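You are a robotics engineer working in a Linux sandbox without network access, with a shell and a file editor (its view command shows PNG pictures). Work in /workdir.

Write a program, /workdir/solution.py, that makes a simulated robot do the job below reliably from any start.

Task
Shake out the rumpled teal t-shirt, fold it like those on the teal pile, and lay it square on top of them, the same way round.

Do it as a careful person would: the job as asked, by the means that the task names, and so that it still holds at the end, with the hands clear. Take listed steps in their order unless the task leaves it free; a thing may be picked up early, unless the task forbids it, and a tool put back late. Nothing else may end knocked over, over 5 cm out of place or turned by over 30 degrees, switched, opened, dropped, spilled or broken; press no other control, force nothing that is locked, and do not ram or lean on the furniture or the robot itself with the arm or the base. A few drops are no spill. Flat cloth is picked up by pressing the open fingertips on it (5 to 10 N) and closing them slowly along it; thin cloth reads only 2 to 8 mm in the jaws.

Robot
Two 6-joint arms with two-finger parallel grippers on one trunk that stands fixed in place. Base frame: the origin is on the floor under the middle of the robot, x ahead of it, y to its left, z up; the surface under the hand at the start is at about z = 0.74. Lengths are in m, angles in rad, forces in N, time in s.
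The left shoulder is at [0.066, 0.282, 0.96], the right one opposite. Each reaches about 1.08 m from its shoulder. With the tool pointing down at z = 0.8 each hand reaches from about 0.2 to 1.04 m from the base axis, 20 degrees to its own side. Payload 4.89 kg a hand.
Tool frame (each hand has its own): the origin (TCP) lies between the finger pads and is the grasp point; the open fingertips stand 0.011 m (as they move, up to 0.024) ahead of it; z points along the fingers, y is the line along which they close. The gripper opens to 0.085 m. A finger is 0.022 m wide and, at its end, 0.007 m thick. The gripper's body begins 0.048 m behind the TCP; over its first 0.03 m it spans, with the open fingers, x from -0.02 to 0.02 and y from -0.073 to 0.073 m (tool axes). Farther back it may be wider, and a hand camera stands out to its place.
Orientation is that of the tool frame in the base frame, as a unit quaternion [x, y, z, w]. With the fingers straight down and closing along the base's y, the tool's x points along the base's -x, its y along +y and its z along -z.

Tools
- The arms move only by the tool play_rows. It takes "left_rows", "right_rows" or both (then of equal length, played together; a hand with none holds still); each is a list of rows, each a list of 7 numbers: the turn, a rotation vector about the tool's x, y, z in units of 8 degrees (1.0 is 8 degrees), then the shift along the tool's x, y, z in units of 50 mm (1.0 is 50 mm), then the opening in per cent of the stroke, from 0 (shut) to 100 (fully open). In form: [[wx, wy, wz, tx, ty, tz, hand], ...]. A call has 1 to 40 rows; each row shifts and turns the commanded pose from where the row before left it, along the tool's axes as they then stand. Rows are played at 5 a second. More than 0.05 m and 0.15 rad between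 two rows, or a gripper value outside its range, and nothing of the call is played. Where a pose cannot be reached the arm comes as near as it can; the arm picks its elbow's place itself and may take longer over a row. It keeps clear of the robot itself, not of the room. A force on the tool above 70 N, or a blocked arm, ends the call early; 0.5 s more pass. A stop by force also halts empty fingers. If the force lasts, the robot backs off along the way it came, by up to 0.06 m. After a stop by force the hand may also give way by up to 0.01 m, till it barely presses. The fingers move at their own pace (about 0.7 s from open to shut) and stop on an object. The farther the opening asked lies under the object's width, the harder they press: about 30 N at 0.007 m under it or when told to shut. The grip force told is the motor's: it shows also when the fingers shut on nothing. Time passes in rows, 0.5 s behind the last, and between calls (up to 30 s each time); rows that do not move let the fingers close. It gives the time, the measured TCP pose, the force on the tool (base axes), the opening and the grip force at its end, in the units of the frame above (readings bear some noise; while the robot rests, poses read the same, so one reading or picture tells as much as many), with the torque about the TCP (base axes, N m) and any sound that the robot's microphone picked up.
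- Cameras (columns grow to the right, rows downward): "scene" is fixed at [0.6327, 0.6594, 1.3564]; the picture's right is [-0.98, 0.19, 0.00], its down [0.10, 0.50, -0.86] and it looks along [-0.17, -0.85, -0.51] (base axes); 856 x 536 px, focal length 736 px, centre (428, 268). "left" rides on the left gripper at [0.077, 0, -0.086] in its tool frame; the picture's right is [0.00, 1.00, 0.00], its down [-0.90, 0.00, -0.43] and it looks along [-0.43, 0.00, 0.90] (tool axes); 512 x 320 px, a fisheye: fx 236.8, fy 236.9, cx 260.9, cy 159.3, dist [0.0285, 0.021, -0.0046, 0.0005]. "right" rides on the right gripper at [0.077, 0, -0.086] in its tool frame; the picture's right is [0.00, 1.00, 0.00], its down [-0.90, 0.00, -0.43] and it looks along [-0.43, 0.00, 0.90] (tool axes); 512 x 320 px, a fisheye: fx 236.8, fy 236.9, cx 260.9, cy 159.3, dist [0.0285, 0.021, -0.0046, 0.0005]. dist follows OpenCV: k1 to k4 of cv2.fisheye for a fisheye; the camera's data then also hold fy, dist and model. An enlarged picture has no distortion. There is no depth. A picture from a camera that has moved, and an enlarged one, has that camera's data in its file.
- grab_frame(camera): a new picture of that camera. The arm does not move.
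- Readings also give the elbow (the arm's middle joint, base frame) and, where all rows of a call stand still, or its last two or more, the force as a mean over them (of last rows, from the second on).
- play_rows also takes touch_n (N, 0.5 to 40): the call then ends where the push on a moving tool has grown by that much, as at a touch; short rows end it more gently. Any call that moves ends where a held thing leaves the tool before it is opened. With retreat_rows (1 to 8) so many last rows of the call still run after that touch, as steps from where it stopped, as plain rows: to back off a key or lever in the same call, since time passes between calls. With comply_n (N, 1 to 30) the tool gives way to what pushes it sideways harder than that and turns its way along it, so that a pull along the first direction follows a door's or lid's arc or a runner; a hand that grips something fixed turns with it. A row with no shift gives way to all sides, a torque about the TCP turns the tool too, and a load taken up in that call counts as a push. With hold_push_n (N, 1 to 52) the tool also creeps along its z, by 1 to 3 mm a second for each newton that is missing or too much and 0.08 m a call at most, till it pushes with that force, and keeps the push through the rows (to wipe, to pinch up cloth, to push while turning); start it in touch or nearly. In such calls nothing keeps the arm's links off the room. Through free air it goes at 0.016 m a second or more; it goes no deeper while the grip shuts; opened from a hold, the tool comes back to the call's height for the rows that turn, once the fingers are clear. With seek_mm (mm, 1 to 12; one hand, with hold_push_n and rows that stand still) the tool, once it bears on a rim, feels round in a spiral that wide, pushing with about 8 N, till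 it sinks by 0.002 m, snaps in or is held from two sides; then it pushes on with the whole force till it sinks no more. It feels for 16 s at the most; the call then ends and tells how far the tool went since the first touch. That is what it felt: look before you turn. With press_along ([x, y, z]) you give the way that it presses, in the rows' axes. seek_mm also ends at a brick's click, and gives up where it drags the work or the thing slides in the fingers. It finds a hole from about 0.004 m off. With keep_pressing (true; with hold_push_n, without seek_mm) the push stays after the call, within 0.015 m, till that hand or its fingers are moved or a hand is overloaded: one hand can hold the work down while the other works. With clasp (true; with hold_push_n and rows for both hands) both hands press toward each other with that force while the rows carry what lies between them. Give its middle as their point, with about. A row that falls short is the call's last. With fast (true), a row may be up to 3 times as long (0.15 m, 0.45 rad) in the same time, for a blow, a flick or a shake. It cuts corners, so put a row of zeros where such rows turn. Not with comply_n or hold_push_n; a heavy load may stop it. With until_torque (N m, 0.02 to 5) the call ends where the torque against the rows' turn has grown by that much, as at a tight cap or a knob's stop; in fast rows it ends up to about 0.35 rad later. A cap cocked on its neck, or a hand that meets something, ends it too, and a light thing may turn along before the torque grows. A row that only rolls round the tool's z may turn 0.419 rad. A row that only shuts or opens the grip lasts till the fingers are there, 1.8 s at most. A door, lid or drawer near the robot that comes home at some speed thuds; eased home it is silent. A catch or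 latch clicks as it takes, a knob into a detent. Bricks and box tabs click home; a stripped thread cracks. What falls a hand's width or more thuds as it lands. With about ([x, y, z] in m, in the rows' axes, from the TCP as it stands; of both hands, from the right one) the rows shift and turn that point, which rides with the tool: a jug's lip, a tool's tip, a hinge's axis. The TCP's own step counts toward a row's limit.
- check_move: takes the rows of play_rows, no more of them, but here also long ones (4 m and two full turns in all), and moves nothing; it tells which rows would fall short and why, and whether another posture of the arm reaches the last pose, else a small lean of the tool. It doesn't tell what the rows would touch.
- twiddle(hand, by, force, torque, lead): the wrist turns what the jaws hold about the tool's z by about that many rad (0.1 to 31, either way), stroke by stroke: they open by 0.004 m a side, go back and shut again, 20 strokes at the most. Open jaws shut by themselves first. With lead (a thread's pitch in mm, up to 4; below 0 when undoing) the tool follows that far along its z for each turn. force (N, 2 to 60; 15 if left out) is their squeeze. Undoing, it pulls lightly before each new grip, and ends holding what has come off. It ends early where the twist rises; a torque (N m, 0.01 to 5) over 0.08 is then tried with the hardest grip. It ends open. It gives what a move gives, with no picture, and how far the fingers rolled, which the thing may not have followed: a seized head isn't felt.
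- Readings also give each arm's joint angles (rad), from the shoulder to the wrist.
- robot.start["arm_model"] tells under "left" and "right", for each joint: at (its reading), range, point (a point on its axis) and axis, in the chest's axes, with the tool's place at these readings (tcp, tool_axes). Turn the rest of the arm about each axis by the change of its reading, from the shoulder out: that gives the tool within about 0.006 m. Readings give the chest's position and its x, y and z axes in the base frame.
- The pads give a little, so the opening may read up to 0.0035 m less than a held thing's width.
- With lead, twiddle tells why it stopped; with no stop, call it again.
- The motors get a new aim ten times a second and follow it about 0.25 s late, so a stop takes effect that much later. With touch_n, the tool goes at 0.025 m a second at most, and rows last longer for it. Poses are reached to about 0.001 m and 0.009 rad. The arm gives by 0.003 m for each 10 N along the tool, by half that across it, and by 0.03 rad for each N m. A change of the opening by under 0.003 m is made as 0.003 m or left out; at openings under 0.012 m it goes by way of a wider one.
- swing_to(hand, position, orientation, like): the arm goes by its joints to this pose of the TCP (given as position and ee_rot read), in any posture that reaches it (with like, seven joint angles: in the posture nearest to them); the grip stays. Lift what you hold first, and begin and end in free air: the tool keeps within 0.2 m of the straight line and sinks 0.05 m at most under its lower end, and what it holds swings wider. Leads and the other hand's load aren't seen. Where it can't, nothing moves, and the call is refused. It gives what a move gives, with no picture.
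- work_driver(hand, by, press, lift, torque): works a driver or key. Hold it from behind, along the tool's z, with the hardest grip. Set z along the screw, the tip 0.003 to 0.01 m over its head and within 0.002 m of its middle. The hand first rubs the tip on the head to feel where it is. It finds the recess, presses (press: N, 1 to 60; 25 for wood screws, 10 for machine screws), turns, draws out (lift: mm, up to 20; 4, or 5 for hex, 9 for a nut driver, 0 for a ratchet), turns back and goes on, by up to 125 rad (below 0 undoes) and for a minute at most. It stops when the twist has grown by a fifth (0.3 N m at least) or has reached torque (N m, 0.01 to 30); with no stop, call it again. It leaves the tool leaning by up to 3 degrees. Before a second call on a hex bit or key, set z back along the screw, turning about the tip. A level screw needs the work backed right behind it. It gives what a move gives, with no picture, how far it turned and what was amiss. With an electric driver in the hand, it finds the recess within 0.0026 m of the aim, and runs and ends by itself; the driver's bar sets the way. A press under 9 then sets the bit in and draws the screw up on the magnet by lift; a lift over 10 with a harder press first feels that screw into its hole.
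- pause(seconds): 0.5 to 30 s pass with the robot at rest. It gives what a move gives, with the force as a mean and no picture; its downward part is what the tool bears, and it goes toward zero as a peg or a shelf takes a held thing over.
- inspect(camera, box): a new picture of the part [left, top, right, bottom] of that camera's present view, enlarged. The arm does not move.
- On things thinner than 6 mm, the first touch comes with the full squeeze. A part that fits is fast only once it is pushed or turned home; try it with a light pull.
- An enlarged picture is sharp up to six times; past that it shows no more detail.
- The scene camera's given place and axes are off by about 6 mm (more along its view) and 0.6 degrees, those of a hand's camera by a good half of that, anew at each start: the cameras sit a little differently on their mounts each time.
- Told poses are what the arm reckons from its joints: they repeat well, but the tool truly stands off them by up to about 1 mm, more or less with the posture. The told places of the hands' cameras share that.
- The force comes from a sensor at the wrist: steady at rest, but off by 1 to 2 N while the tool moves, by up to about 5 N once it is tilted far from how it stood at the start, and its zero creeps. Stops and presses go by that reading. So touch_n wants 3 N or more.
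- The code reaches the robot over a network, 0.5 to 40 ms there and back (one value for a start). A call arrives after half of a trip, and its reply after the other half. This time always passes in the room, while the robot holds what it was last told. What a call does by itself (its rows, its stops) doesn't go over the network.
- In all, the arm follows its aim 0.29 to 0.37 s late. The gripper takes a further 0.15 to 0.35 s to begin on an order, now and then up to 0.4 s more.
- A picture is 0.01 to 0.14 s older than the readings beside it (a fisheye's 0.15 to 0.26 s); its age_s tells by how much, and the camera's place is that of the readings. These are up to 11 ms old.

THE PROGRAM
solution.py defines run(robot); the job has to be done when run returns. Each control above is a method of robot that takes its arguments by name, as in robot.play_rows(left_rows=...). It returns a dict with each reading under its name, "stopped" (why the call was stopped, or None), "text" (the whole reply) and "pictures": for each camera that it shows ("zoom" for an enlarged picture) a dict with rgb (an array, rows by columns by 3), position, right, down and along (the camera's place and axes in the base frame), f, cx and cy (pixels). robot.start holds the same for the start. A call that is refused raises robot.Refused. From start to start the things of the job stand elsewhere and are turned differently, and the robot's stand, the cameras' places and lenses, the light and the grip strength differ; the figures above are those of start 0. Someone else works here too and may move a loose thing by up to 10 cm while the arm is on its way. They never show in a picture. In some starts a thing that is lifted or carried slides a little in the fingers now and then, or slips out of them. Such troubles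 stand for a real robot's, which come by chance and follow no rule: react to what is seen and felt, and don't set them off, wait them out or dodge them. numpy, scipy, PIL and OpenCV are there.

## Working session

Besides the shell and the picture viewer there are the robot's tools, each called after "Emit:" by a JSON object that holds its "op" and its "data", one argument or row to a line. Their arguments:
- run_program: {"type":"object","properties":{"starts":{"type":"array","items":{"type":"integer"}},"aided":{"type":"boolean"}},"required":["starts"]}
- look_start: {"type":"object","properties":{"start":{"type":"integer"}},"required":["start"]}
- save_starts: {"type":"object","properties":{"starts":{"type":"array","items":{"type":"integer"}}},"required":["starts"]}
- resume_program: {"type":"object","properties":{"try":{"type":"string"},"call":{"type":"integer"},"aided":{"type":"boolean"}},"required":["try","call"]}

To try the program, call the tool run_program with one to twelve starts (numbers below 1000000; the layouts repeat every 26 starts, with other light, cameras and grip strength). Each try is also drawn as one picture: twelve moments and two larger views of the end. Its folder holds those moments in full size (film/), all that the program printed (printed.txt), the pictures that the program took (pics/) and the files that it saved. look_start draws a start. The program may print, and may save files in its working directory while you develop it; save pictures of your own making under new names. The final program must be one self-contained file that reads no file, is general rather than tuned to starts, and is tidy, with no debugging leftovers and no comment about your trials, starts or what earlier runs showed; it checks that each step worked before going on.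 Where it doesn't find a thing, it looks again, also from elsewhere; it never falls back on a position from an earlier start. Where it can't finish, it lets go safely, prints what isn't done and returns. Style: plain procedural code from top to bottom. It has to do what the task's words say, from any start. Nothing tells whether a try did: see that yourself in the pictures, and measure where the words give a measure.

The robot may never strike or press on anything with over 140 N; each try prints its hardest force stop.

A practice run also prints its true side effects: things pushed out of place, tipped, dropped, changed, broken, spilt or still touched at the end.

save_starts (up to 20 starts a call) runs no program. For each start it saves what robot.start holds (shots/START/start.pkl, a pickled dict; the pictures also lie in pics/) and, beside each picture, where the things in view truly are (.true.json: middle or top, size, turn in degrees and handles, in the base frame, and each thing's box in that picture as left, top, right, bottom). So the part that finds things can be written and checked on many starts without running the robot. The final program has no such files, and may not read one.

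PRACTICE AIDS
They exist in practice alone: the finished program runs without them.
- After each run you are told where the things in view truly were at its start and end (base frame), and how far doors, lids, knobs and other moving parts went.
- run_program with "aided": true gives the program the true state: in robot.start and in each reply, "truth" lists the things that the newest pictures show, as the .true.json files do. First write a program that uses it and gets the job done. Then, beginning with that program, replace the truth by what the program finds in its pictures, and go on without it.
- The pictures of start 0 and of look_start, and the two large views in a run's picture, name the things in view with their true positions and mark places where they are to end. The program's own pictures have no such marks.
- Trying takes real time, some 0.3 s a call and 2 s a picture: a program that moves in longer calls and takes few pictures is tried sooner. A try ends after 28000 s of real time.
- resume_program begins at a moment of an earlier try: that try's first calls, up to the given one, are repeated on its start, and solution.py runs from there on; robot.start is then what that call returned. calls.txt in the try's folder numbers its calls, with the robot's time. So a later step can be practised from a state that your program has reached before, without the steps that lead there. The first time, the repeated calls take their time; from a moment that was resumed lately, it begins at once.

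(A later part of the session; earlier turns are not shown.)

```bash
cd /workdir; cat new/a_base.py new/b_see.py
```

```text
"""Shake out a rumpled t-shirt, fold it like those on the pile and lay it square on top of them.

The shirt is hung by its corners, its shoulders and its sides until it lies flat. Its sides are
folded in and its collar half is folded over. Only one hand reaches the pile where it stands, so
the pile is slid up to the folded shirt, both hands draw the shirt onto it, and it is slid back.

A frame is (x, y, angle) on the table; its u runs across a shirt and its v from collar to hem.
"""
from contextlib import suppress

import cv2
import numpy as np
from scipy.ndimage import gaussian_filter1d
from scipy.spatial import cKDTree
from scipy.spatial.transform import Rotation

HANDS = ("left", "right")
SIDE = {"left": 1, "right": -1}
OTHER = {"left": "right", "right": "left"}
STROKE = 0.085
SHUT_TIP = 0.024

TOP = 0.74
PILE_TOP = TOP + 0.039
TABLE_DEPTH = 0.70

LENGTH = 0.675
HALF_BODY = 0.228
HALF_FOLDED = 0.137
FOLDED_LENGTH = 0.345
LEEWAY = 0.018
NECK = [(0.02, 0.02), (0.05, 0.012), (0.075, 0)]
OPEN_SIDE = [(0.212, 0.062), (0.365, 0.161), (0.282, 0.286), (HALF_BODY, 0.26), (HALF_BODY, LENGTH)]
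FOLDED_SIDE = [(HALF_FOLDED, 0.031), (HALF_FOLDED, LENGTH)]

CELL = 0.0025
MAP_ORIGIN = np.array([0.0, -1.1])
MAP_X, MAP_Y = np.meshgrid(np.arange(0.0, 1.3, CELL), np.arange(-1.1, 0.95, CELL), indexing="ij")

now = {}
table = {}


# ---------------------------------------------------------------- plane geometry

def unit(v):
    return np.asarray(v, float) / (np.linalg.norm(v) + 1e-12)


def at(xy, z):
    return np.array([xy[0], xy[1], z])


def angle_of(v):
    return np.degrees(np.arctan2(v[1], v[0]))


def wrapped(degrees):
    return (degrees + 180) % 360 - 180


def axes(frame):
    """The frame's u and v directions, as rows."""
    c, s = np.cos(frame[2]), np.sin(frame[2])
    return np.array([[c, s], [-s, c]])


def place(frame, uv):
    return np.asarray(uv, float) @ axes(frame) + frame[:2]


def local(frame, xy):
    return (np.asarray(xy, float) - frame[:2]) @ axes(frame).T


# ---------------------------------------------------------------- the arms

def pose(hand):
    reading = now["reading"]
    return np.array(reading[hand + "_position"]), Rotation.from_quat(reading[hand + "_ee_rot"])


def fingertips(hand):
    position, rotation = pose(hand)
    return position + rotation.apply([0, 0, SHUT_TIP])


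def finger_lead(width):
    """How far the fingertips stand ahead of the TCP at this opening."""
    return SHUT_TIP - 0.057 + np.sqrt(0.057 ** 2 - (width / 2 - 0.006) ** 2)


def holds(hand, least=0.0013):
    return now["opening"][hand] == 0 and now["reading"][hand + "_width"] > least


def check_grips():
    if not all(holds(hand) for hand in HANDS):
        raise RuntimeError("the cloth slipped")


def aim(azimuth=0, tilt=0, yaw=0):
    """The tool pointing down, turned by yaw about the vertical and then tilted toward the azimuth."""
    a = np.radians(azimuth)
    lean = Rotation.from_rotvec(np.radians(tilt) * np.array([np.sin(a), -np.cos(a), 0]))
    return lean * Rotation.from_euler("z", yaw, degrees=True) * Rotation.from_quat([0, 1, 0, 0])


def yaw_of(hand):
    rotation = pose(hand)[1]
    z = rotation.apply([0, 0, 1])
    upright = Rotation.from_rotvec(unit(np.cross(z, [0, 0, -1])) * np.arccos(np.clip(-z[2], -1, 1)))
    return wrapped(angle_of((upright * rotation).apply([0, 1, 0])) - 90)


def shoulder_of(hand):
    return np.array([0.06, 0.42 * SIDE[hand], 0.96])


def bearing(hand, xy):
    return angle_of(np.asarray(xy)[:2] - shoulder_of(hand)[:2])


def joints(hand, position, rotation):
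    """The arm's joints from the TCP to the shoulder, and how squarely the wrist stands (0 to 1)."""
    shoulder, z = shoulder_of(hand), rotation.apply([0, 0, 1])
    wrist = position - 0.242 * z
    out = wrist - shoulder
    swing = np.arctan2(out[1], out[0]) + SIDE[hand] * np.arcsin(min(1, 0.134 / np.hypot(out[0], out[1])))
    normal = np.array([-np.sin(swing), np.cos(swing), 0])
    link, offset = np.cross(z, normal), 0.134 * SIDE[hand] * normal
    inner = wrist - 0.1 * unit(link)
    line = inner + offset - shoulder
    span = np.linalg.norm(line)
    along = np.clip((span ** 2 + 0.425 ** 2 - 0.392 ** 2) / (2 * span), 0, 0.425)
    elbow = shoulder + (along * line + np.sqrt(0.425 ** 2 - along ** 2) * np.cross(line, normal)) / span
    chain = [position, wrist, inner, inner + offset, elbow, elbow - offset, shoulder - offset]
    return np.array(chain), np.linalg.norm(link)


def fits(hand, position, rotation, stretch=0.80):
    """Whether the arm reaches this pose with the hand clear of the table, the wall and the trunk."""
    chain, squareness = joints(hand, position, rotation)
    shoulder = shoulder_of(hand)
    body = position + rotation.apply([[0, 0, -0.06], [0, 0, -0.3], [0.04, 0, -0.086]])
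    rim = position + rotation.apply([[0.11, 0.025, -0.065], [0.11, -0.025, -0.065], [0, 0.07, -0.05],
                                     [0, -0.07, -0.05], [-0.08, 0, -0.13]])
    return (0.24 < np.linalg.norm(chain[3] - shoulder) < stretch and squareness > 0.35
            and np.linalg.norm(chain[1, :2] - shoulder[:2]) > 0.19
            and rotation.apply([1, 0, 0]) @ unit(chain[1] - chain[2]) < 0.87
            and body[:, 0].max() < table["far"] - 0.135
            and rim[:, 2].min() > TOP + 0.008 and rim[np.argmin(rim[:, 2]), 0] > 0.15)


def skeleton(hand, position, rotation):
    chain = joints(hand, position, rotation)[0]
    links = chain[:-1] + np.linspace(0, 1, 7)[:, None, None] * np.diff(chain, axis=0)
    return np.vstack([links.reshape(-1, 3), position + rotation.apply([0.065, 0, -0.086])])


def arm_gap(a, b):
    return float(np.sqrt(((a[:, None] - b) ** 2).sum(-1).min()))


def cheapest(tries, pose_for):
    """The first few of the (cost, aim's arguments) for which pose_for gives a position."""
    found = []
    for cost, angles in sorted(tries):
        rotation = aim(*angles)
        position = pose_for(rotation)
        if position is not None:
            found.append((cost, position, rotation))
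        if len(found) == 24:
            break
    return found


def choose(options):
    """Of each hand's (cost, position, rotation), the cheapest that leave room between the arms."""
    if not all(options.values()):
        raise RuntimeError("a place is out of reach")
    if len(options) == 1:
        return {hand: found[0][1:] for hand, found in options.items()}
    left, right = ([(cost, (p, r), skeleton(hand, p, r)) for cost, p, r in options[hand]] for hand in HANDS)
    a, b = min(((a, b) for a in left for b in right),
               key=lambda pair: pair[0][0] + pair[1][0] + 2000 * max(0, 0.17 - arm_gap(pair[0][2], pair[1][2])))
    if arm_gap(a[2], b[2]) < 0.13:
        raise RuntimeError("the arms are in each other's way")
    return {"left": a[1], "right": b[1]}


def carry_options(hand, tip, yaw, azimuth, tilt, spare=0):
    """Poses with the shut fingertips at this point and room to shift on by `spare`, by how far they
    point from the way asked."""
    def pose_for(rotation):
        position = tip - rotation.apply([0, 0, SHUT_TIP])
        return position if fits(hand, position, rotation) and fits(hand, position + spare, rotation, 0.815) else None

    wish = np.radians(tilt)
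    tries = [(0, (azimuth, tilt, yaw)), (abs(tilt), (0, 0, yaw))]
    for swerve in range(-180, 180, 15):
        for lean in np.radians(range(10, 101, 10)):
            nearness = np.cos(lean) * np.cos(wish) + np.sin(lean) * np.sin(wish) * np.cos(np.radians(swerve))
            tries.append((np.degrees(np.arccos(min(1, nearness))), (azimuth + swerve, np.degrees(lean), yaw)))
    return cheapest(tries, pose_for)


def carry(tips, yaws, azimuth, tilt, spare=0, **pace):
    """A leg that takes the shut fingertips to these points, tilted toward the azimuth where the arms allow."""
    poses = choose({hand: carry_options(hand, tip, yaws[hand], azimuth, tilt, spare) for hand, tip in tips.items()})
    return dict({hand: (*poses[hand], 0) for hand in tips}, **pace)


def shifted(shifts, opening=None, **pace):
    """A leg that shifts the hands from where they stand now."""
    return dict({hand: (pose(hand)[0] + shift, None, opening) for hand, shift in shifts.items()}, **pace)


def move(*legs, **options):
    """Play the legs. Each gives hands their (position, rotation, opening), with None for a part that
    stays, and may ask for a least number of "rows" or a longest "step"."""
    poses = {hand: pose(hand) for hand in HANDS if any(hand in leg for leg in legs)}
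    rows = {hand: [] for hand in poses}
    pace = 2.9 if options.get("fast") else 0.97
    for leg in legs:
        count, changes = leg.get("rows", 1), {}
        for hand, (position, rotation) in poses.items():
            goal, heading, opening = leg.get(hand, (None, None, None))
            shift = np.zeros(3) if goal is None else goal - position
            spin = np.zeros(3) if heading is None else (rotation.inv() * heading).as_rotvec()
            now["opening"][hand] = now["opening"][hand] if opening is None else opening
            count = max(count, np.linalg.norm(shift) / leg.get("step", 0.05 * pace), np.linalg.norm(spin) / (0.15 * pace))
            changes[hand] = shift, spin
        count = int(np.ceil(count))
        for hand, (shift, spin) in changes.items():
            position, rotation = poses[hand]
            for i in range(count):
                step = (rotation * Rotation.from_rotvec(spin * i / count)).inv().apply(shift / count)
                rows[hand].append([float(a) for a in (*np.degrees(spin / count) / 8, *step / 0.05, now["opening"][hand])])
            poses[hand] = position + shift, rotation * Rotation.from_rotvec(spin)
    for first in range(0, max(map(len, rows.values())), 40):
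        part = {hand + "_rows": played[first:first + 40] for hand, played in rows.items()}
        now["reading"] = now["robot"].play_rows(**part, **options)
        if now["reading"]["stopped"] and "touch_n" in options:
            return
        if now["reading"]["stopped"]:
            raise RuntimeError(now["reading"]["stopped"])
    if any(np.linalg.norm(pose(hand)[0] - goal) > 0.06 for hand, (goal, _) in poses.items()):
        raise RuntimeError("a hand fell short of its place")


# ---------------------------------------------------------------- seeing

def cell(xy):
    index = np.rint((np.asarray(xy)[:2] - MAP_ORIGIN) / CELL).astype(int)
    return tuple(np.clip(index, 0, np.array(MAP_X.shape) - 1))


def spot(index):
    return np.asarray(index, float) * CELL + MAP_ORIGIN


def disc(radius):
    return cv2.getStructuringElement(cv2.MORPH_ELLIPSE, (2 * round(radius / CELL) + 1,) * 2)


def project(picture, points):
    """The pixels of a hand's fisheye camera that show these points."""
    offset = np.asarray(points, np.float32) - np.float32(picture["position"])
    x, y, z = (offset @ np.float32(picture[axis]) for axis in ("right", "down", "along"))
    radius = np.hypot(x, y) + 1e-9
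    angle = np.arctan2(radius, z)
    k, square = np.float32(picture["dist"]), angle * angle
    bent = angle * (1 + square * (k[0] + square * (k[1] + square * (k[2] + square * k[3]))))
    scale = np.where(angle < 1.12, bent / radius, 1e6)
    return np.float32(picture["cx"] + picture["f"] * scale * x), np.float32(picture["cy"] + picture["fy"] * scale * y)


def unhidden(picture, hand):
    """The pixels that the hand's own gripper does not cover."""
    position, rotation = pose(hand)
    width = now["reading"][hand + "_width"]
    boxes = [((-0.024, 0.024), (-0.078, 0.078), (-0.085, -0.043))]
    for s in (-1, 1):
        boxes.append(((-0.014, 0.014), (s * (width / 2 - 0.003), s * (width / 2 + 0.012)), (-0.03, finger_lead(width) + 0.003)))
        boxes.append(((-0.018, 0.018), (s * (width / 2 - 0.006), s * (width / 2 + 0.03)), (-0.05, finger_lead(width) - 0.034)))
    free = np.zeros(picture["rgb"].shape[:2], np.uint8)
    free[1:-1, 1:-1] = 1
    for box in boxes:
        grid = np.stack(np.meshgrid(*[np.linspace(*span, 4) for span in box]), -1).reshape(-1, 3)
        pixels = np.stack(project(picture, position + rotation.apply(grid)), -1)
        pixels = pixels[np.abs(pixels).max(1) < 5000]
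        if len(pixels) > 2:
            cv2.fillConvexPoly(free, cv2.convexHull(np.int32(pixels)), 0)
    return free


def plane_view(picture, hand, z=TOP + 0.004):
    """The picture as a map of the plane at height z, with its colours set against the table's white."""
    columns, rows = project(picture, np.stack([MAP_X, MAP_Y, np.full_like(MAP_X, z)], -1))
    seen = cv2.remap(unhidden(picture, hand), columns, rows, cv2.INTER_NEAREST) > 0
    rgb = cv2.blur(cv2.remap(picture["rgb"], columns, rows, cv2.INTER_LINEAR), (3, 3)).astype(np.float32) + 3
    top = seen & (MAP_X > table["near"] + 0.03) & (MAP_X < table["far"] - 0.05) & (np.abs(MAP_Y - table["mid"]) < 0.45)
    samples = rgb[top if top.sum() > 500 else seen]
    rgb /= np.median(samples[samples.min(1) >= np.percentile(samples.min(1), 80)], 0)
    r, g, b = np.moveaxis(rgb, -1, 0)
    teal = seen & (g - r > 0.11 * (g + r)) & (b < 1.12 * g)
    distance = np.hypot(MAP_X - picture["position"][0], MAP_Y - picture["position"][1])
    return {"picture": picture, "hand": hand, "seen": seen, "rgb": rgb, "teal": teal,
            "pale": seen & ~teal & (r + g + b > 1.3), "orange": seen & (r > 1.3 * b) & (r > 0.55),
            "weight": np.float32(1 / (1 + (distance / 0.6) ** 2))}


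def take_views(hands=HANDS):
    now["reading"] = now["robot"].pause(seconds=0.5)
    return [plane_view(now["robot"].grab_frame(camera=hand)["pictures"][hand], hand) for hand in hands]


def blobs(mask, least):
    """The mask's parts of more than this area, with their holes filled, the largest first."""
    mask = cv2.morphologyEx(np.uint8(mask), cv2.MORPH_OPEN, np.ones((3, 3), np.uint8))
    mask = cv2.morphologyEx(mask, cv2.MORPH_CLOSE, disc(0.005))
    contours = sorted(cv2.findContours(mask, cv2.RETR_EXTERNAL, cv2.CHAIN_APPROX_NONE)[0], key=cv2.contourArea)
    return [cv2.drawContours(np.zeros_like(mask), [contour], 0, 1, -1)
            for contour in contours[::-1] if cv2.contourArea(contour) * CELL ** 2 > least]


def outline(mask):
    return spot(max(cv2.findContours(mask, cv2.RETR_EXTERNAL, cv2.CHAIN_APPROX_NONE)[0], key=len)[:, 0, ::-1])


def edge(mask, point, inward, reach=0.06):
    """Where the mask begins on the line through this point."""
    for t in np.arange(-reach, reach, CELL / 2):
        if mask[cell(point + t * inward)]:
            return point + t * inward
    raise RuntimeError("the cloth's edge is not where it was expected")


def area(mask):
    return mask.sum() * CELL ** 2


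def along_rim(rim, corner, distance, way):
    """The point of the rim that lies this far from the corner, on the side this way."""
    out = rim - corner
    return rim[np.argmax(out @ way - 5 * np.abs(np.linalg.norm(out, axis=1) - distance))]


def way_in(mask, point):
    inside = spot(np.argwhere(mask))
    return unit(inside[np.linalg.norm(inside - point, axis=1) < 0.05].mean(0) - point)


def pattern(near_side, far_side):
    """The outline of a shirt in its frame, with its sides at negative and positive u as given."""
    return np.vstack([NECK + far_side, np.array(NECK + near_side)[::-1] * [-1, 1]])


def folded_pattern():
    """The outline of a folded shirt about its middle."""
    return np.minimum(pattern(FOLDED_SIDE, FOLDED_SIDE), [1, FOLDED_LENGTH]) - [0, FOLDED_LENGTH / 2]


def resample(polygon, step):
    """Evenly spaced points of a closed line, and its outward normals there."""
    polygon = np.vstack([polygon, polygon[:1]])
    run = np.r_[0, np.cumsum(np.linalg.norm(np.diff(polygon, axis=0), axis=1))]
    points = np.stack([np.interp(np.arange(0, run[-1] - step / 2, step), run, column) for column in polygon.T], 1)
    normals = (np.roll(points, -1, 0) - np.roll(points, 1, 0))[:, ::-1] * [1, -1]
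    return points, np.sign(np.sum(points * normals)) * normals / np.linalg.norm(normals, axis=1)[:, None]


def fit(mask, shape):
    """Lay the shape on as much of the mask's outline as will match. Gives the shape's frame, points
    along the shape, and how well each of them is matched (0 to 1; nan beyond the table's edge)."""
    rim, rim_normals = resample(gaussian_filter1d(outline(mask), 2, axis=0, mode="wrap"), 0.005)
    on_table = rim[:, 0] > table["near"] + 0.008
    if on_table.sum() < 30:
        raise RuntimeError("too little of the cloth is on the table")
    rim, rim_normals = (rim + CELL / 2 * rim_normals)[on_table], rim_normals[on_table]
    tree = cKDTree(np.c_[rim, 0.02 * rim_normals])
    points, normals = resample(shape, 0.01)
    middle = points.mean(0)
    weights = np.where((points[:, 1] < shape[:, 1].min() + 0.1) & (np.abs(points[:, 0]) < 0.16), 2.0, 1.0)

    guesses = []
    for angle in np.radians(np.arange(0, 360, 4)):
        turned = axes((0, 0, angle))
        i, j = np.nonzero(normals @ turned @ rim_normals[::2].T > 0.93)
        bins = np.int32((rim[::2][j] - (points[i] - middle) @ turned + [0.5, 1.6]) / 0.012)
        votes = np.bincount(bins[:, 0] * 270 + bins[:, 1], weights[i], 200 * 270).astype(float)
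        votes = cv2.GaussianBlur(votes.reshape(200, 270), (3, 3), 0)
        peak = np.array(np.unravel_index(votes.argmax(), votes.shape))
        guesses.append((votes.max(), np.r_[(peak + 0.5) * 0.012 - [0.5, 1.6] - middle @ turned, angle]))

    results = []
    for _, frame in sorted(guesses, key=lambda guess: -guess[0])[:14]:
        for reach in (0.025, 0.02, 0.014, 0.01, 0.01):
            placed = place(frame, points)
            distances, j = tree.query(np.c_[placed, 0.02 * normals @ axes(frame)])
            trust = weights * np.exp(-(distances / reach) ** 2)
            arms, n = placed - placed.mean(0), rim_normals[j]
            slopes = np.c_[n, arms[:, 0] * n[:, 1] - arms[:, 1] * n[:, 0]]
            change = np.linalg.solve(slopes.T @ (slopes * trust[:, None]) + np.diag([0.1, 0.1, 0.01]),
                                     slopes.T @ (trust * ((rim[j] - placed) * n).sum(1)))
            origin = place(np.r_[placed.mean(0) + change[:2], change[2]], frame[:2] - placed.mean(0))
            frame = np.r_[origin, frame[2] + change[2]]
        hits = np.exp(-(tree.query(np.c_[place(frame, points), 0.02 * normals @ axes(frame)])[0] / 0.014) ** 2)
        results.append((weights @ hits, frame, hits))
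    _, frame, hits = max(results, key=lambda result: result[0])
    hits[place(frame, points)[:, 0] < table["near"] + 0.012] = np.nan
    return np.r_[frame[:2], np.radians(wrapped(np.degrees(frame[2])))], points, hits


def share(match, u_range=(-1, 1), v_range=(-1, 1)):
    """How well this part of a fitted shape is matched."""
    _, points, hits = match
    u, v = points.T
    part = hits[(u > min(u_range)) & (u < max(u_range)) & (v > v_range[0]) & (v < v_range[1])]
    return float(np.nanmean(part)) if np.isfinite(part).any() else 0.5


def around_pile(margin):
    u, v = np.moveaxis(local(table["pile"], np.dstack([MAP_X, MAP_Y])), -1, 0)
    return (np.abs(u) < HALF_FOLDED + margin) & (np.abs(v) < FOLDED_LENGTH / 2 + 0.01 + margin)


def solid(mask):
    return sum(blobs(mask, 0.003), np.zeros(mask.shape, np.uint8))


def find_pile(view, zone=True):
    """The frame of the teal thing in this zone that is shaped like a folded shirt, or None."""
    above = plane_view(view["picture"], view["hand"], PILE_TOP - 0.01)
    footprint = solid(view["teal"]) & solid(above["teal"]) & zone
    best = max((fit(part, folded_pattern()) for part in blobs(footprint, 0.06)), key=share, default=None)
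    return best[0] if best is not None and share(best) > 0.55 else None


def follow_pile(view):
    """Bring the pile's frame up to date, and tell whether it was seen."""
    frame = find_pile(view, around_pile(0.12))
    if frame is None or np.linalg.norm(frame[:2] - table["pile"][:2]) > 0.13:
        return False
    turned = (frame[2] - table["pile"][2] + np.pi / 2) % np.pi - np.pi / 2
    table["pile"] = np.r_[frame[:2], table["pile"][2] + turned]
    return True


def first_drop(profile):
    """The index of the first marked fall in this profile."""
    fall = np.nan_to_num(np.convolve(profile.filled(np.nan), [-1, -1, -1, -1, 0, 1, 1, 1, 1], "valid"))
    first = np.argmax(fall >= 0.35 * fall.max())
    return 4 + first + int(np.argmax(fall[first:first + 6]))


def measure_table(views, pile):
    """Find the table's edges, going out from the pile's outline."""
    (i0, j0), (i1, j1) = cell(pile.min(0)), cell(pile.max(0) + [0, 0.5])
    hidden = [np.repeat((~view["seen"] | view["teal"])[..., None], 3, -1) for view in views]
    rgb = np.ma.mean(np.ma.array([view["rgb"] for view in views], mask=hidden), 0)
    near = i0 - first_drop(np.ma.median(rgb[max(0, i0 - 56):i0 + 1, j0:j1, 1], 1)[::-1])
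    left = j1 + first_drop(np.ma.median(rgb[i0:i1, j1:j1 + 240, 2], 0))
    table["near"], table["left"] = spot((near, left))
    table["far"] = table["near"] + TABLE_DEPTH
    table["mid"] = (table["left"] + pile[:, 1].max()) / 2


def survey():
    """Find the table's edges and the pile."""
    for x, y in ((0.5, 0), (0.56, -0.15), (0.44, 0.15)):
        table.update(near=0.1, far=0.9, mid=y)
        move({hand: (np.array([x, y + 0.25 * SIDE[hand], 1.3]), aim(0, -10), 100) for hand in HANDS}, fast=True)
        views = take_views()
        parts = blobs(views[0]["teal"] | views[1]["teal"], 0.03)
        if parts:
            measure_table(views, outline(max(parts, key=lambda part: share(fit(part, folded_pattern())))))
            move({hand: look_pose(hand, table["mid"] - 0.03 + 0.3 * SIDE[hand]) for hand in HANDS}, fast=True)
            table["pile"] = find_pile(take_views(["right"])[0])
            if table["pile"] is not None:
                return
    raise RuntimeError("the pile was not found")


def find_shirt(views):
    """The shirt's mask, or None."""
    teal, pale = (cv2.GaussianBlur(sum(view[kind] * view["weight"] for view in views), (0, 0), 1.6)
                  for kind in ("teal", "pale"))
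    printed = np.any([view["orange"] for view in views], 0) & (MAP_Y < table["left"] - 0.02) & (MAP_X > table["near"] + 0.02)
    zone = ((MAP_X > table["near"] - 0.06) & (MAP_X < table["far"] + 0.02)
            & (MAP_Y < table["left"] + 0.2) & (MAP_Y > table["pile"][1] - 0.1) & ~around_pile(0.016))
    parts = blobs(((teal > pale + 0.03) | printed) & zone, 0.003)
    return parts[0] if parts else None


def print_area(mask, views):
    inner = cv2.erode(mask, disc(0.02)) > 0
    return max(area(view["pale"] & inner) for view in views)


def look_pose(hand, y, near=0.0):
    """A pose high over the table from which the hand's camera takes in its depth from x = near on."""
    near = max(near, table["near"])
    for x in np.arange(min(near + 0.2, 0.6), 0.25, -0.03):
        position = np.array([x, y, 1.32])
        for tilt in range(-10, 40, 2):
            rotation = aim(0, tilt)
            camera = position + rotation.apply([0.077, 0, -0.086])
            nearest = camera[0] + (camera[2] - TOP) * np.tan(np.radians(tilt - 11))
            if near - 0.09 < nearest < near - 0.02 and fits(hand, position, rotation):
                return position, rotation, 100
    raise RuntimeError("a place to look from is out of reach")


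def look():
    """Raise both hands and find the shirt, from other places too if need be."""
    for aside in (0, 0.15, -0.15):
        move({hand: look_pose(hand, table["mid"] + 0.22 * SIDE[hand] + aside) for hand in HANDS}, fast=True)
        views = take_views()
        follow_pile(views[1])
        mask = find_shirt(views)
        if mask is not None:
            return mask, views
    raise RuntimeError("the shirt was not found")


def glance(hands):
    """The shirt's mask as these hands see it from where they are."""
    mask = find_shirt(take_views(hands))
    if mask is None:
        raise RuntimeError("the shirt is out of sight")
    return mask
```

```bash
cd /workdir; cat new/c_cloth.py
```

```text
# ---------------------------------------------------------------- handling cloth

def tips_at(xy, z, rotation, width):
    """The TCP's position that puts the fingertips, this far apart, about this point at this height."""
    along = rotation.apply([0, 0, 1])
    return at(xy, z + 0.007 * np.hypot(along[0], along[1])) - along * finger_lead(width)


def pinch_options(hand, point, inward, yaw):
    """Poses that have both fingertips on the table and close about along this way."""
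    def pose_for(rotation):
        low, high = at(point + 0.015 * inward, TOP + 0.02), at(point + 0.015 * inward, TOP + 0.08)
        return low if fits(hand, low, rotation) and fits(hand, high, rotation, 0.812) else None

    wish = bearing(hand, point) if yaw is None else yaw
    square = (angle_of(inward) - wish) % 180 - 90 + wish
    tries = [(1.5 * abs(skew) + 0.8 * abs(tilt) + 0.1 * abs(turned - wish), (turned, tilt, turned))
             for skew in range(-50, 51, 10) for tilt in range(-40, 36, 5)
             for turned in square + skew + np.array([-180, 0, 180]) if abs(turned - wish) < 115]
    return cheapest(tries, pose_for)


def pinch_poses(spots, yaws=None):
    options = {hand: [(0, *pose(hand))] for hand in HANDS}
    for hand, (point, inward) in spots.items():
        options[hand] = pinch_options(hand, point, inward, yaws and yaws[hand])
    poses = choose(options)
    return {hand: poses[hand][1] for hand in spots}


def pinch(spots, bite=0.035, margin=0.015, yaws=None, floor=TOP, dip=0.0, thickness=0.0018):
    """Pinch cloth off the table and give the grips' places. A spot is a point and the way into the
    cloth from it. One finger comes down `bite` past the point and nearly stays there; the other
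    comes down `margin` before it, lower by `dip`, and sweeps the cloth up."""
    rotations = pinch_poses(spots, yaws)
    width = bite + margin
    floor -= 0.0005 * min(now["misses"], 3)
    dip += 0.0005 * min(now["misses"], 3)
    starts, slides = {}, {}
    for hand, (point, inward) in spots.items():
        closing = rotations[hand].apply([0, 1, 0])
        closing *= np.sign(closing[:2] @ inward)
        rotations[hand] = Rotation.from_rotvec(np.cross(closing, [0, 0, dip / width])) * rotations[hand]
        starts[hand] = point + inward * (bite - margin) / 2
        slides[hand] = closing[:2] * 0.4 * width

    def leg(height, ordered, still_open, rows=1):
        return dict({hand: (tips_at(starts[hand] + slides[hand] * (1 - still_open), floor + height, rotation, width * still_open),
                            rotation, 100 * ordered * width / STROKE) for hand, rotation in rotations.items()}, rows=rows)

    move(leg(0.07, 1, 1), fast=True)
    move(leg(0.012, 1, 1, 2), leg(0.0005, 1, 1, 2), leg(0.0002, 0.75, 1), leg(0.0005, 0.5, 0.9),
         leg(0.0005, 0.25, 0.7), leg(0.0005, 0, 0.45), leg(0.001, 0, 0.15), leg(0.001, 0, 0))
    if not all(holds(hand, thickness) for hand in spots):
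        now["misses"] += 1
        release({hand: -inward for hand, (_, inward) in spots.items()}, 0.02)
        raise RuntimeError("a pinch caught too little cloth")
    now["misses"] = 0
    return {hand: starts[hand] + slides[hand] for hand in spots}


def release(ways, run=0.03):
    """Open the hands and draw them off low along these ways, which smooths the pinched cloth."""
    def leg(out, up, opening, rows=1):
        return shifted({hand: at(way * out, up) for hand, way in ways.items()}, opening, rows=rows)

    move(leg(0, 0, 15), leg(0, 0.002, 30), leg(0.3 * run, 0.004, 30), leg(run, 0.01, 30, 2), leg(run + 0.01, 0.08, 30, 2))


def abreast(span, x, y, height):
    return {hand: np.array([x, y + SIDE[hand] * span / 2, TOP + height]) for hand in HANDS}


def swing_of(left, right):
    """The turn that brings these two points abreast."""
    return wrapped(90 - angle_of(left - right))


def hang(span, x, y, height, yaws):
    """Lift the cloth by both grips and bring the hands abreast."""
    left, right = fingertips("left"), fingertips("right")
    half = np.radians(swing_of(left, right) / 2)
    middle = ((left + right) / 2 + [x, y, TOP + height]) / 2 + [0, 0, 0.08]
    out = (np.linalg.norm(left - right) + span) / 4 * np.array([np.sin(half), np.cos(half), 0])
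    move(shifted({hand: [0, 0, 0.06] for hand in HANDS}),
         carry({hand: middle + SIDE[hand] * out for hand in HANDS},
               {hand: (yaw_of(hand) + yaws[hand]) / 2 for hand in HANDS}, 0, 10, step=0.08),
         carry(abreast(span, x, y, height), yaws, 0, 15, step=0.08), fast=True)


def shake(span, x, y, height, yaws):
    ahead, back = (carry(abreast(span, x + out, y, height), yaws, 0, 15, rows=2) for out in (0.13, 0))
    move(ahead, back, ahead, back, dict(back, rows=3), fast=True)


def tighten(most):
    """Draw the hands apart until the held edge is taut, and give its length when hardly stretched."""
    move(shifted({hand: [0, SIDE[hand] * most / 2, 0] for hand in HANDS}, step=0.005), touch_n=4)
    check_grips()
    return fingertips("left")[1] - fingertips("right")[1] - 0.022 * bool(now["reading"]["stopped"])


def touch_down_x(end, drop):
    """Where cloth that hangs this far must meet the table, to lie straight when the hands end at `end`."""
    return max(end - drop - 0.12, 0.25)


def lay_away(span, y, drop, end, yaws):
    """Lay the hanging cloth on the table, moving away from the robot, and let go."""
    check_grips()
    start = fingertips("left")[0]
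    lead = np.clip(end - start - drop, 0, 0.08)
    last = choose({hand: carry_options(hand, tip, yaws[hand], 0, 0) for hand, tip in abreast(span, end + 0.025, y, 0.013).items()})
    tilt = max(np.degrees(np.arccos(-rotation.apply([0, 0, 1])[2])) for _, rotation in last.values())
    move(carry(abreast(span, start + 0.08 + lead, y, drop - 0.04), yaws, 0, 15, step=0.07),
         carry(abreast(span, end - 0.04, y, 0.06), yaws, 0, tilt, step=0.07),
         carry(abreast(span, end, y, 0.013), yaws, 0, tilt, rows=2), fast=True)
    release({hand: np.array([1.0, 0]) if yaws[hand] else np.array([0.0, SIDE[hand]]) for hand in HANDS}, 0.025)


# ---------------------------------------------------------------- shaking the shirt out

def sleeve_top(match, side):
    return share(match, (0.21 * side, 0.36 * side), (-1, 0.16))


def loose_corner(mask, views, match):
    """A point to begin with: a heap's tip that sticks out toward the left arm, the top edge of a free
    sleeve, or else a corner toward the robot."""
    plain = blobs(mask & ~np.any([view["pale"] for view in views], 0), 0.003)
    rim = outline(plain[0] if plain else mask)
    reach = np.min([np.linalg.norm(rim - shoulder_of(hand)[:2], axis=1) for hand in HANDS], 0)
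    rim = rim[(rim[:, 0] > table["near"] + 0.02) & (rim[:, 0] < table["far"] - 0.16) & (reach < 0.95)]
    if not len(rim):
        raise RuntimeError("the shirt is out of reach")
    out = rim - spot(np.argwhere(mask).mean(0))
    now["corners"] += 1
    if area(mask) < 0.09:
        return rim[np.argmax(np.linalg.norm(out, axis=1) + out @ [-0.2, 0.3])]
    side = max((1, -1), key=lambda s: sleeve_top(match, s))
    if sleeve_top(match, side) > 0.7 and now["corners"] % 4:
        return rim[np.argmin(np.linalg.norm(rim - place(match[0], (0.3 * side, 0.12)), axis=1))]
    return rim[np.argmax(out @ [-1, (0.6, -0.1, -0.7)[now["corners"] % 3]])]


def trail(hand):
    """Shake the shirt by one hand and trail it along the table. Gives what was its lowest point, the
    way into the cloth there, and that point's distance from the grip."""
    other, s = OTHER[hand], SIDE[hand]
    x = max(table["near"] + 0.17, 0.5)
    y = s * max(s * table["mid"] - 0.2, 0.42 - np.sqrt(0.8 ** 2 - (x - 0.06) ** 2))
    aside = (np.array([0.45, table["mid"] - 0.55 * s, 1.15]), aim(), 100)

    def to(tip, swerve, tilt, **pace):
        return carry({hand: tip}, {hand: bearing(hand, tip)}, bearing(hand, tip) + swerve, tilt, **pace)

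    grip = fingertips(hand)
    lift = carry({hand: at(grip, max(grip[2], TOP + 0.3))}, {hand: yaw_of(hand)}, bearing(hand, grip), 20)
    move(lift, {other: (None, None, 100), "rows": 1 + 2 * holds(other)}, fast=True)
    size = 0.75
    for _ in range(2):
        high, low = (to(np.array([x, y, TOP + size + rise]), 0, 60, rows=2) for rise in (0.08, -0.05))
        move(dict(high, **{other: aside}), low, high, high, fast=True)
        move(to(np.array([x, y + 0.77 * size * s, TOP + 0.36 * size]), -20 * s, 40, step=0.085),
             {other: look_pose(other, y - 0.1 * s)}, fast=True)
        mask = glance([other])
        rim, grip = outline(mask), fingertips(hand)
        tip = rim[np.argmin(rim[:, 1] * s)]
        size = np.linalg.norm(tip - grip[:2]) + 0.65 * (grip[2] - TOP) + 0.02
        if size > 0.95:
            move({hand: (None, None, 100), "rows": 3})
            raise RuntimeError("the cloth slipped")
        if size > 0.53:
            break
        size = max(size, 0.36) + 0.04
    return tip, way_in(mask, tip), size


def spread_by_corners(hand):
    """Pass the held shirt from lowest point to lowest point, and lay it out by two far corners."""
    yaws = {"left": 0, "right": 0}
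    now.update(turns=0, far_fold=HALF_FOLDED + 0.004)
    for _ in range(3):
        tip, inward, size = trail(hand)
        hand = OTHER[hand]
        pinch({hand: (tip, inward)}, yaws=yaws)
        if size > 0.62:
            break
    end = min(table["far"] - 0.14, 0.98)
    x = touch_down_x(end, 0.44)
    hang(min(size - 0.06, 0.64), x, table["mid"], 0.51, yaws)
    span = tighten(0.17)
    shake(span, x, table["mid"], 0.51, yaws)
    lay_away(span, table["mid"], 0.47, end, yaws)


def on_shoulder(frame, u, down=0.0):
    return place(frame, (u, 0.45 * (abs(u) - 0.075) + down))


def shoulder_spot(mask, frame, u):
    """The spot on the shirt's top edge this far from its middle."""
    down = axes(frame)[1]
    return edge(mask, on_shoulder(frame, u), down, 0.04), down


def free_shoulder(mask, frame, side):
    """How far out the shoulder on this side lies on the outline."""
    for u in np.arange(0.08, 0.225, 0.01):
        if mask[cell(on_shoulder(frame, side * u, -0.03))] or not mask[cell(on_shoulder(frame, side * u, 0.03))]:
            break
    return u


def collar_y():
    """Where the collar is to lie when the shirt lies across in front of the robot."""
    return max(place(table["pile"], folded_pattern())[:, 1].max() + 0.06, -0.43)


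def spread_by_shoulders(mask, frame):
    """Shake the shirt by its shoulders, change the left hand to the hem's right corner, and lay the
    shirt out by that side, which puts its collar to the right."""
    spots = [shoulder_spot(mask, frame, s * min(free_shoulder(mask, frame, s) - 0.045, 0.175)) for s in (1, -1)]
    spots = dict(zip(HANDS, sorted(spots, key=lambda one: one[0] @ [-0.5, -1])))
    swing = swing_of(spots["left"][0], spots["right"][0])
    grips = pinch(spots, bite=0.03, yaws={"left": 0, "right": 90 - swing})
    span = np.linalg.norm(grips["left"] - grips["right"])
    yaws = {"left": np.copysign(90, yaw_of("left") + swing), "right": 90}
    y, hem_x, end = min(table["mid"] + 0.15, 0.2), max(table["near"] + 0.07, 0.36), min(table["far"] - 0.17, 0.97)
    hang(span, hem_x - 0.07, y, 0.67, yaws)
    shake(span, hem_x - 0.07, y, 0.67, yaws)
    move(carry(abreast(span, hem_x + 0.07, y, 0.6), yaws, 0, 20, step=0.07),
         carry(abreast(span, end, y, 0.72 - (end - hem_x)), yaws, 0, 30, step=0.07), fast=True)
    aside = carry({"right": fingertips("right") + [-0.03, -0.2, 0]}, yaws, 0, 30, step=0.08)
    move({"left": (None, None, 100), "rows": 3}, dict(aside, left=look_pose("left", y - 0.05)), fast=True)

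    rim = outline(glance(["left"]))
    rim = rim[(rim[:, 0] > table["near"] + 0.015) & (rim[:, 0] < max(rim[:, 0].min(), table["near"]) + 0.14)]
    corner = rim[np.argmin(rim @ [0.7, 0.7])]
    seam, higher = (along_rim(rim, corner, distance, [1, -0.3]) for distance in (0.022, 0.09))
    pinch({"left": (seam, unit(higher - seam)[::-1] * [-1, 1])}, bite=0.028, yaws={"left": -25}, dip=0.0007)

    end, yaws = min(table["far"] - 0.14, 1.01), {"left": -90, "right": 0}
    x, y = touch_down_x(end, 0.55), collar_y() + 0.355
    hang(0.53, x, y, 0.6, yaws)
    span = tighten(0.13)
    shake(span, x, y, 0.6, yaws)
    lay_away(span, y, 0.55, end, yaws)


def hem_corner(mask, frame):
    """The hem's corner on the near side of a shirt that lies across, or None if it is not free."""
    rim = outline(mask)
    corner = rim[np.argmax(local(frame, rim) @ [-1, 1])]
    u, v = local(frame, corner)
    hem, seam = (unit(along_rim(rim, corner, 0.08, way) - corner) for way in axes(frame) * [[1], [-1]])
    return corner if abs(u + HALF_BODY) < 0.14 and abs(v - LENGTH) < 0.14 and abs(hem @ seam) < 0.5 else None


def turn_over(mask, frame, offset):
    """Lift the shirt along a line this far from its middle, on its near side, and lay it down the other
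    way up. What lay beyond that line ends folded on top, along the far edge."""
    across, down = axes(frame)
    corner, rim = hem_corner(mask, frame), outline(mask)
    along_hem = unit(along_rim(rim, corner, 0.14, across) - along_rim(rim, corner, 0.02, across))
    hem = along_rim(rim, corner, HALF_BODY - offset + 0.008, across) + 0.016 * along_hem[::-1] * [1, -1]
    shoulder = shoulder_spot(mask, frame, -offset)[0] + 0.018 * down
    yaws = {"left": -90, "right": 90}
    pinch({"left": (hem, along_hem), "right": (shoulder, across)}, 0.02, 0.02, yaws)
    span = LENGTH - 0.011 - local(frame, shoulder)[1]
    drop, end = offset + 0.365, min(table["far"] - 0.14, 0.83 + offset)
    y = collar_y() + 0.055 + span / 2
    hang(span, touch_down_x(end, drop), y, drop + 0.04, yaws)
    move({hand: (None, None, 0) for hand in HANDS}, {"rows": 4})
    lay_away(span + 0.004, y, drop, end, yaws)


# ---------------------------------------------------------------- folding

def fold_near_side(mask, frame):
    """Draw the shirt toward the robot by its near cuff and hem corner, and fold that side in."""
    across, down = axes(frame)
    rim = outline(mask)
    rim = rim[rim[:, 0] > table["near"] + 0.025]
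    cuff = rim[np.argmin(local(frame, rim) @ [1, 0.25])] + 0.006 * down
    seam = along_rim(rim, hem_corner(mask, frame), 0.016, -down)
    far = {hand: edge(mask, place(frame, (HALF_FOLDED, v)), -across) for hand, v in (("right", 0.18), ("left", 0.65))}
    grips = pinch({"right": (cuff, across), "left": (seam, across)}, bite=0.028, yaws={"right": 90, "left": 90}, dip=0.0007)
    yaws = {hand: yaw_of(hand) for hand in HANDS}
    crease_x = np.clip(0.48, table["near"] + 0.03, table["near"] + 0.22)
    far_x = min(crease_x + 2 * HALF_FOLDED, far["right"][0] - 0.04, far["left"][0] - 0.04)
    stretch, width = {"right": 0.02, "left": 0.009}, {"right": 0.273, "left": 0.276}

    def over(part, **pace):
        tips = {}
        for hand, grip in grips.items():
            flap = (far[hand] - grip) @ across - width[hand]
            x = far_x - width[hand] + flap * (2 * part - 1) - stretch[hand] * (1 - part)
            tips[hand] = np.array([x, grip[1], TOP + 0.012 + 0.006 * part + 0.85 * flap * (1 - abs(2 * part - 1))])
        return carry(tips, yaws, 180, 35 * part, np.array([0.04, 0, 0.07]) * part, **pace)

    move(shifted({hand: [0, 0, 0.008] for hand in HANDS}), over(0, step=0.03),
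         *[over(part, rows=3) for part in (0.25, 0.5, 0.75, 1)])
    release({hand: across for hand in HANDS})


def sides_at(mask, frame, levels):
    """The least and the greatest u of the cloth at these values of v."""
    u, v = local(frame, outline(mask)).T
    level = np.abs(v - np.array(levels)[:, None]) < CELL
    return np.where(level, u, 0).min(1) - CELL / 2, np.where(level, u, 0).max(1) + CELL / 2


def centred(mask, frame, levels):
    """The frame set midway between the cloth's sides at these values of v, and the widths there."""
    low, high = sides_at(mask, frame, levels)
    slope, offset = np.polyfit(levels, (low + high) / 2, 1)
    return np.r_[place(frame, (offset, 0)), frame[2] - slope], high - low


def end_of(mask, frame, v, way):
    """The v at which the cloth ends this way (1 or -1), sought near this v."""
    inward = -way * axes(frame)[1]
    return np.mean([local(frame, edge(mask, place(frame, (u, v)), inward, 0.2))[1] for u in (-0.075, 0.075)])


def neck_u(mask, frame, v):
    """The u midway between the collar's two tips, which lie near this v."""
    rim = local(frame, gaussian_filter1d(outline(mask), 1.5, axis=0, mode="wrap"))
    return np.mean([rim[np.argmin(np.abs(rim[:, 1] - v + 0.04) + 3 * (rim[:, 0] - u) ** 2), 0] for u in (-0.075, 0.075)])


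def overhang(mask, frame, half_width, first_v, last_v):
    """How far the mask sticks out of this rectangle."""
    u, v = local(frame, outline(mask)).T
    return max(np.abs(u).max() - half_width, first_v - v.min(), v.max() - last_v)


def strip_frame(mask):
    """The frame of the shirt with both sides folded in, or None if it is not even and of the pile's width."""
    match = fit(mask, pattern(FOLDED_SIDE, FOLDED_SIDE))
    if abs(match[0][2]) > 0.3 or share(match) < 0.4:
        return None
    frame, widths = centred(mask, match[0], np.linspace(0.06, 0.63, 7))
    even = (np.abs(widths - 2 * HALF_FOLDED).max() < LEEWAY + 0.004 and abs(neck_u(mask, frame, 0)) < LEEWAY + 0.004
            and overhang(mask, frame, HALF_FOLDED, -0.01, LENGTH + 0.01) < LEEWAY)
    return frame if even else None


def fold_collar_over(mask, frame):
    """Roll the collar end over by its corners and lay it past the hem. The hands begin low so that the
    sleeves stay in, and rise so that the upper half does not drag the lower one along."""
    across, down = axes(frame)
    spots = {}
    for hand, s in (("left", -1), ("right", 1)):
        side = edge(mask, place(frame, (s * HALF_FOLDED, 0.08)), -s * across)
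        spots[hand] = edge(mask, side - s * 0.027 * across - 0.055 * down, down), down
    grips = pinch(spots, bite=0.041, yaws={"left": 0, "right": 0}, dip=0.002)
    yaws = {hand: yaw_of(hand) for hand in HANDS}
    middle = local(frame, (grips["left"] + grips["right"]) / 2)
    held = {hand: (local(frame, grip) - middle) * [1.015, 1] for hand, grip in grips.items()}

    far_x = place(frame, (HALF_FOLDED, LENGTH))[0]
    hem_y = np.sqrt(1.06 ** 2 - (far_x - 0.02 - shoulder_of("right")[0]) ** 2) + shoulder_of("right")[1] - 0.1
    back = max(0, place(frame, (0, LENGTH))[1] - hem_y)
    path = [(middle[1] + 0.03, 0.1 if back else 0.06), (0.2, 0.08), (0.36, 0.09), (LENGTH - 0.15, 0.15)]
    move(*[carry({hand: at(place(frame, held[hand] + [middle[0], v - back]), TOP + height) for hand in HANDS}, yaws, 0, 0, step=0.04)
           for v, height in path])

    check_grips()
    mask = glance(HANDS)
    hem_v = end_of(mask, frame, LENGTH - back, 1)
    hem = np.r_[place(frame, (np.mean(sides_at(mask, frame, [hem_v - 0.04])), hem_v)), frame[2]]
    path = [(-0.06, 0.16, 10), (-0.03, 0.09, 25), (0.003, 0.025, 35)]
    move(*[carry({hand: at(place(hem, held[hand] * [1, -1] + [0, past]), TOP + height) for hand in HANDS},
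                 yaws, angle_of(-down), tilt, at(0.03 * down, 0), step=0.03) for past, height, tilt in path])
    release({hand: down for hand in HANDS})


def folded_frame(mask, angle=np.pi):
    """The frame about the middle of a folded shirt that lies at about this angle, and its size."""
    frame = centred(mask, np.r_[spot(np.argwhere(mask).mean(0)), angle], np.linspace(-0.11, 0.13, 5))[0]
    frame, widths = centred(mask, frame, np.linspace(-0.11, 0.15, 6))
    first, last = (end_of(mask, frame, way * FOLDED_LENGTH / 2, way) for way in (-1, 1))
    return np.r_[place(frame, (0, (first + last) / 2)), frame[2]], widths.mean(), last - first


def is_neat(mask):
    frame, width, length = folded_frame(mask)
    return (abs(width - 2 * HALF_FOLDED - 0.004) < LEEWAY and abs(length - FOLDED_LENGTH + 0.002) < LEEWAY
            and overhang(mask, frame, width / 2, -length / 2, length / 2) < LEEWAY - 0.004)


def neck_free(mask, match):
    """Whether the neck, both shoulders and a sleeve lie on the outline."""
    return (area(mask) > 0.13 and share(match) > 0.2
            and share(match, (-0.11, 0.11), (-1, 0.05)) + max(sleeve_top(match, s) for s in (1, -1)) > 1.25
            and min(free_shoulder(mask, match[0], s) for s in (1, -1)) > 0.145)


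def lies_across(mask, match):
    """Whether the collar lies to the right, with the near shoulder and the near hem corner free."""
    return (area(mask) > 0.18 and abs(match[0][2]) < 0.35 and share(match, (-0.11, 0.05), (-1, 0.05)) > 0.5
            and free_shoulder(mask, match[0], -1) > 0.175 and hem_corner(mask, match[0]) is not None)


def far_side_even(mask, frame):
    """Whether the far edge is straight and half a pile's width from the neck, with the near sleeve out.
    Part of what it misses that place by is made up for in the next fold."""
    levels = np.linspace(0.06, 0.63, 7)
    far = sides_at(mask, frame, levels)[1]
    line = np.polyval(np.polyfit(levels, far, 1), levels)
    miss = line[0] - HALF_FOLDED
    now["far_fold"] = np.clip(now["far_fold"] - 0.6 * miss, HALF_FOLDED - 0.01, HALF_FOLDED + 0.03)
    return (abs(miss) < LEEWAY and np.abs(far - line).max() < LEEWAY and abs(line[-1] - HALF_FOLDED) < 0.045
            and mask[cell(place(frame, (-0.28, 0.135)))] > 0)


def next_step(stage):
    """Look at the shirt, check that the last step worked, take the step that is due and name its result."""
    for hand in HANDS:
        if holds(hand):
            spread_by_corners(hand)
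            return "spread"
    mask, views = look()
    face_up = print_area(mask, views) > 0.0004

    if stage == "folded" and face_up and is_neat(mask):
        return "checked"
    frame = strip_frame(mask) if stage == "both sides in" else None
    if frame is not None:
        fold_collar_over(mask, frame)
        return "folded"

    match = fit(mask, pattern(OPEN_SIDE, OPEN_SIDE))
    if stage != "stuck" and lies_across(mask, match):
        frame = np.r_[place(match[0], (neck_u(mask, match[0], 0), 0)), match[0][2]]
        if stage == "far side in" and not face_up and far_side_even(mask, frame):
            fold_near_side(mask, frame)
            return "both sides in"
        if now["turns"] < 6:
            now["turns"] += 1
            turn_over(mask, frame, now["far_fold"] if face_up else min(0.175, free_shoulder(mask, frame, -1) - 0.03))
            return "far side in" if face_up else "spread"
    if stage != "stuck" and now["turns"] == 0 and neck_free(mask, match):
        spread_by_shoulders(mask, match[0])
        return "spread"
    corner = loose_corner(mask, views, match)
    hand = "left" if corner[1] > table["mid"] - 0.05 else "right"
    pinch({hand: (corner, way_in(mask, corner))}, bite=0.042, margin=0.012)
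    spread_by_corners(hand)
    return "spread"
```

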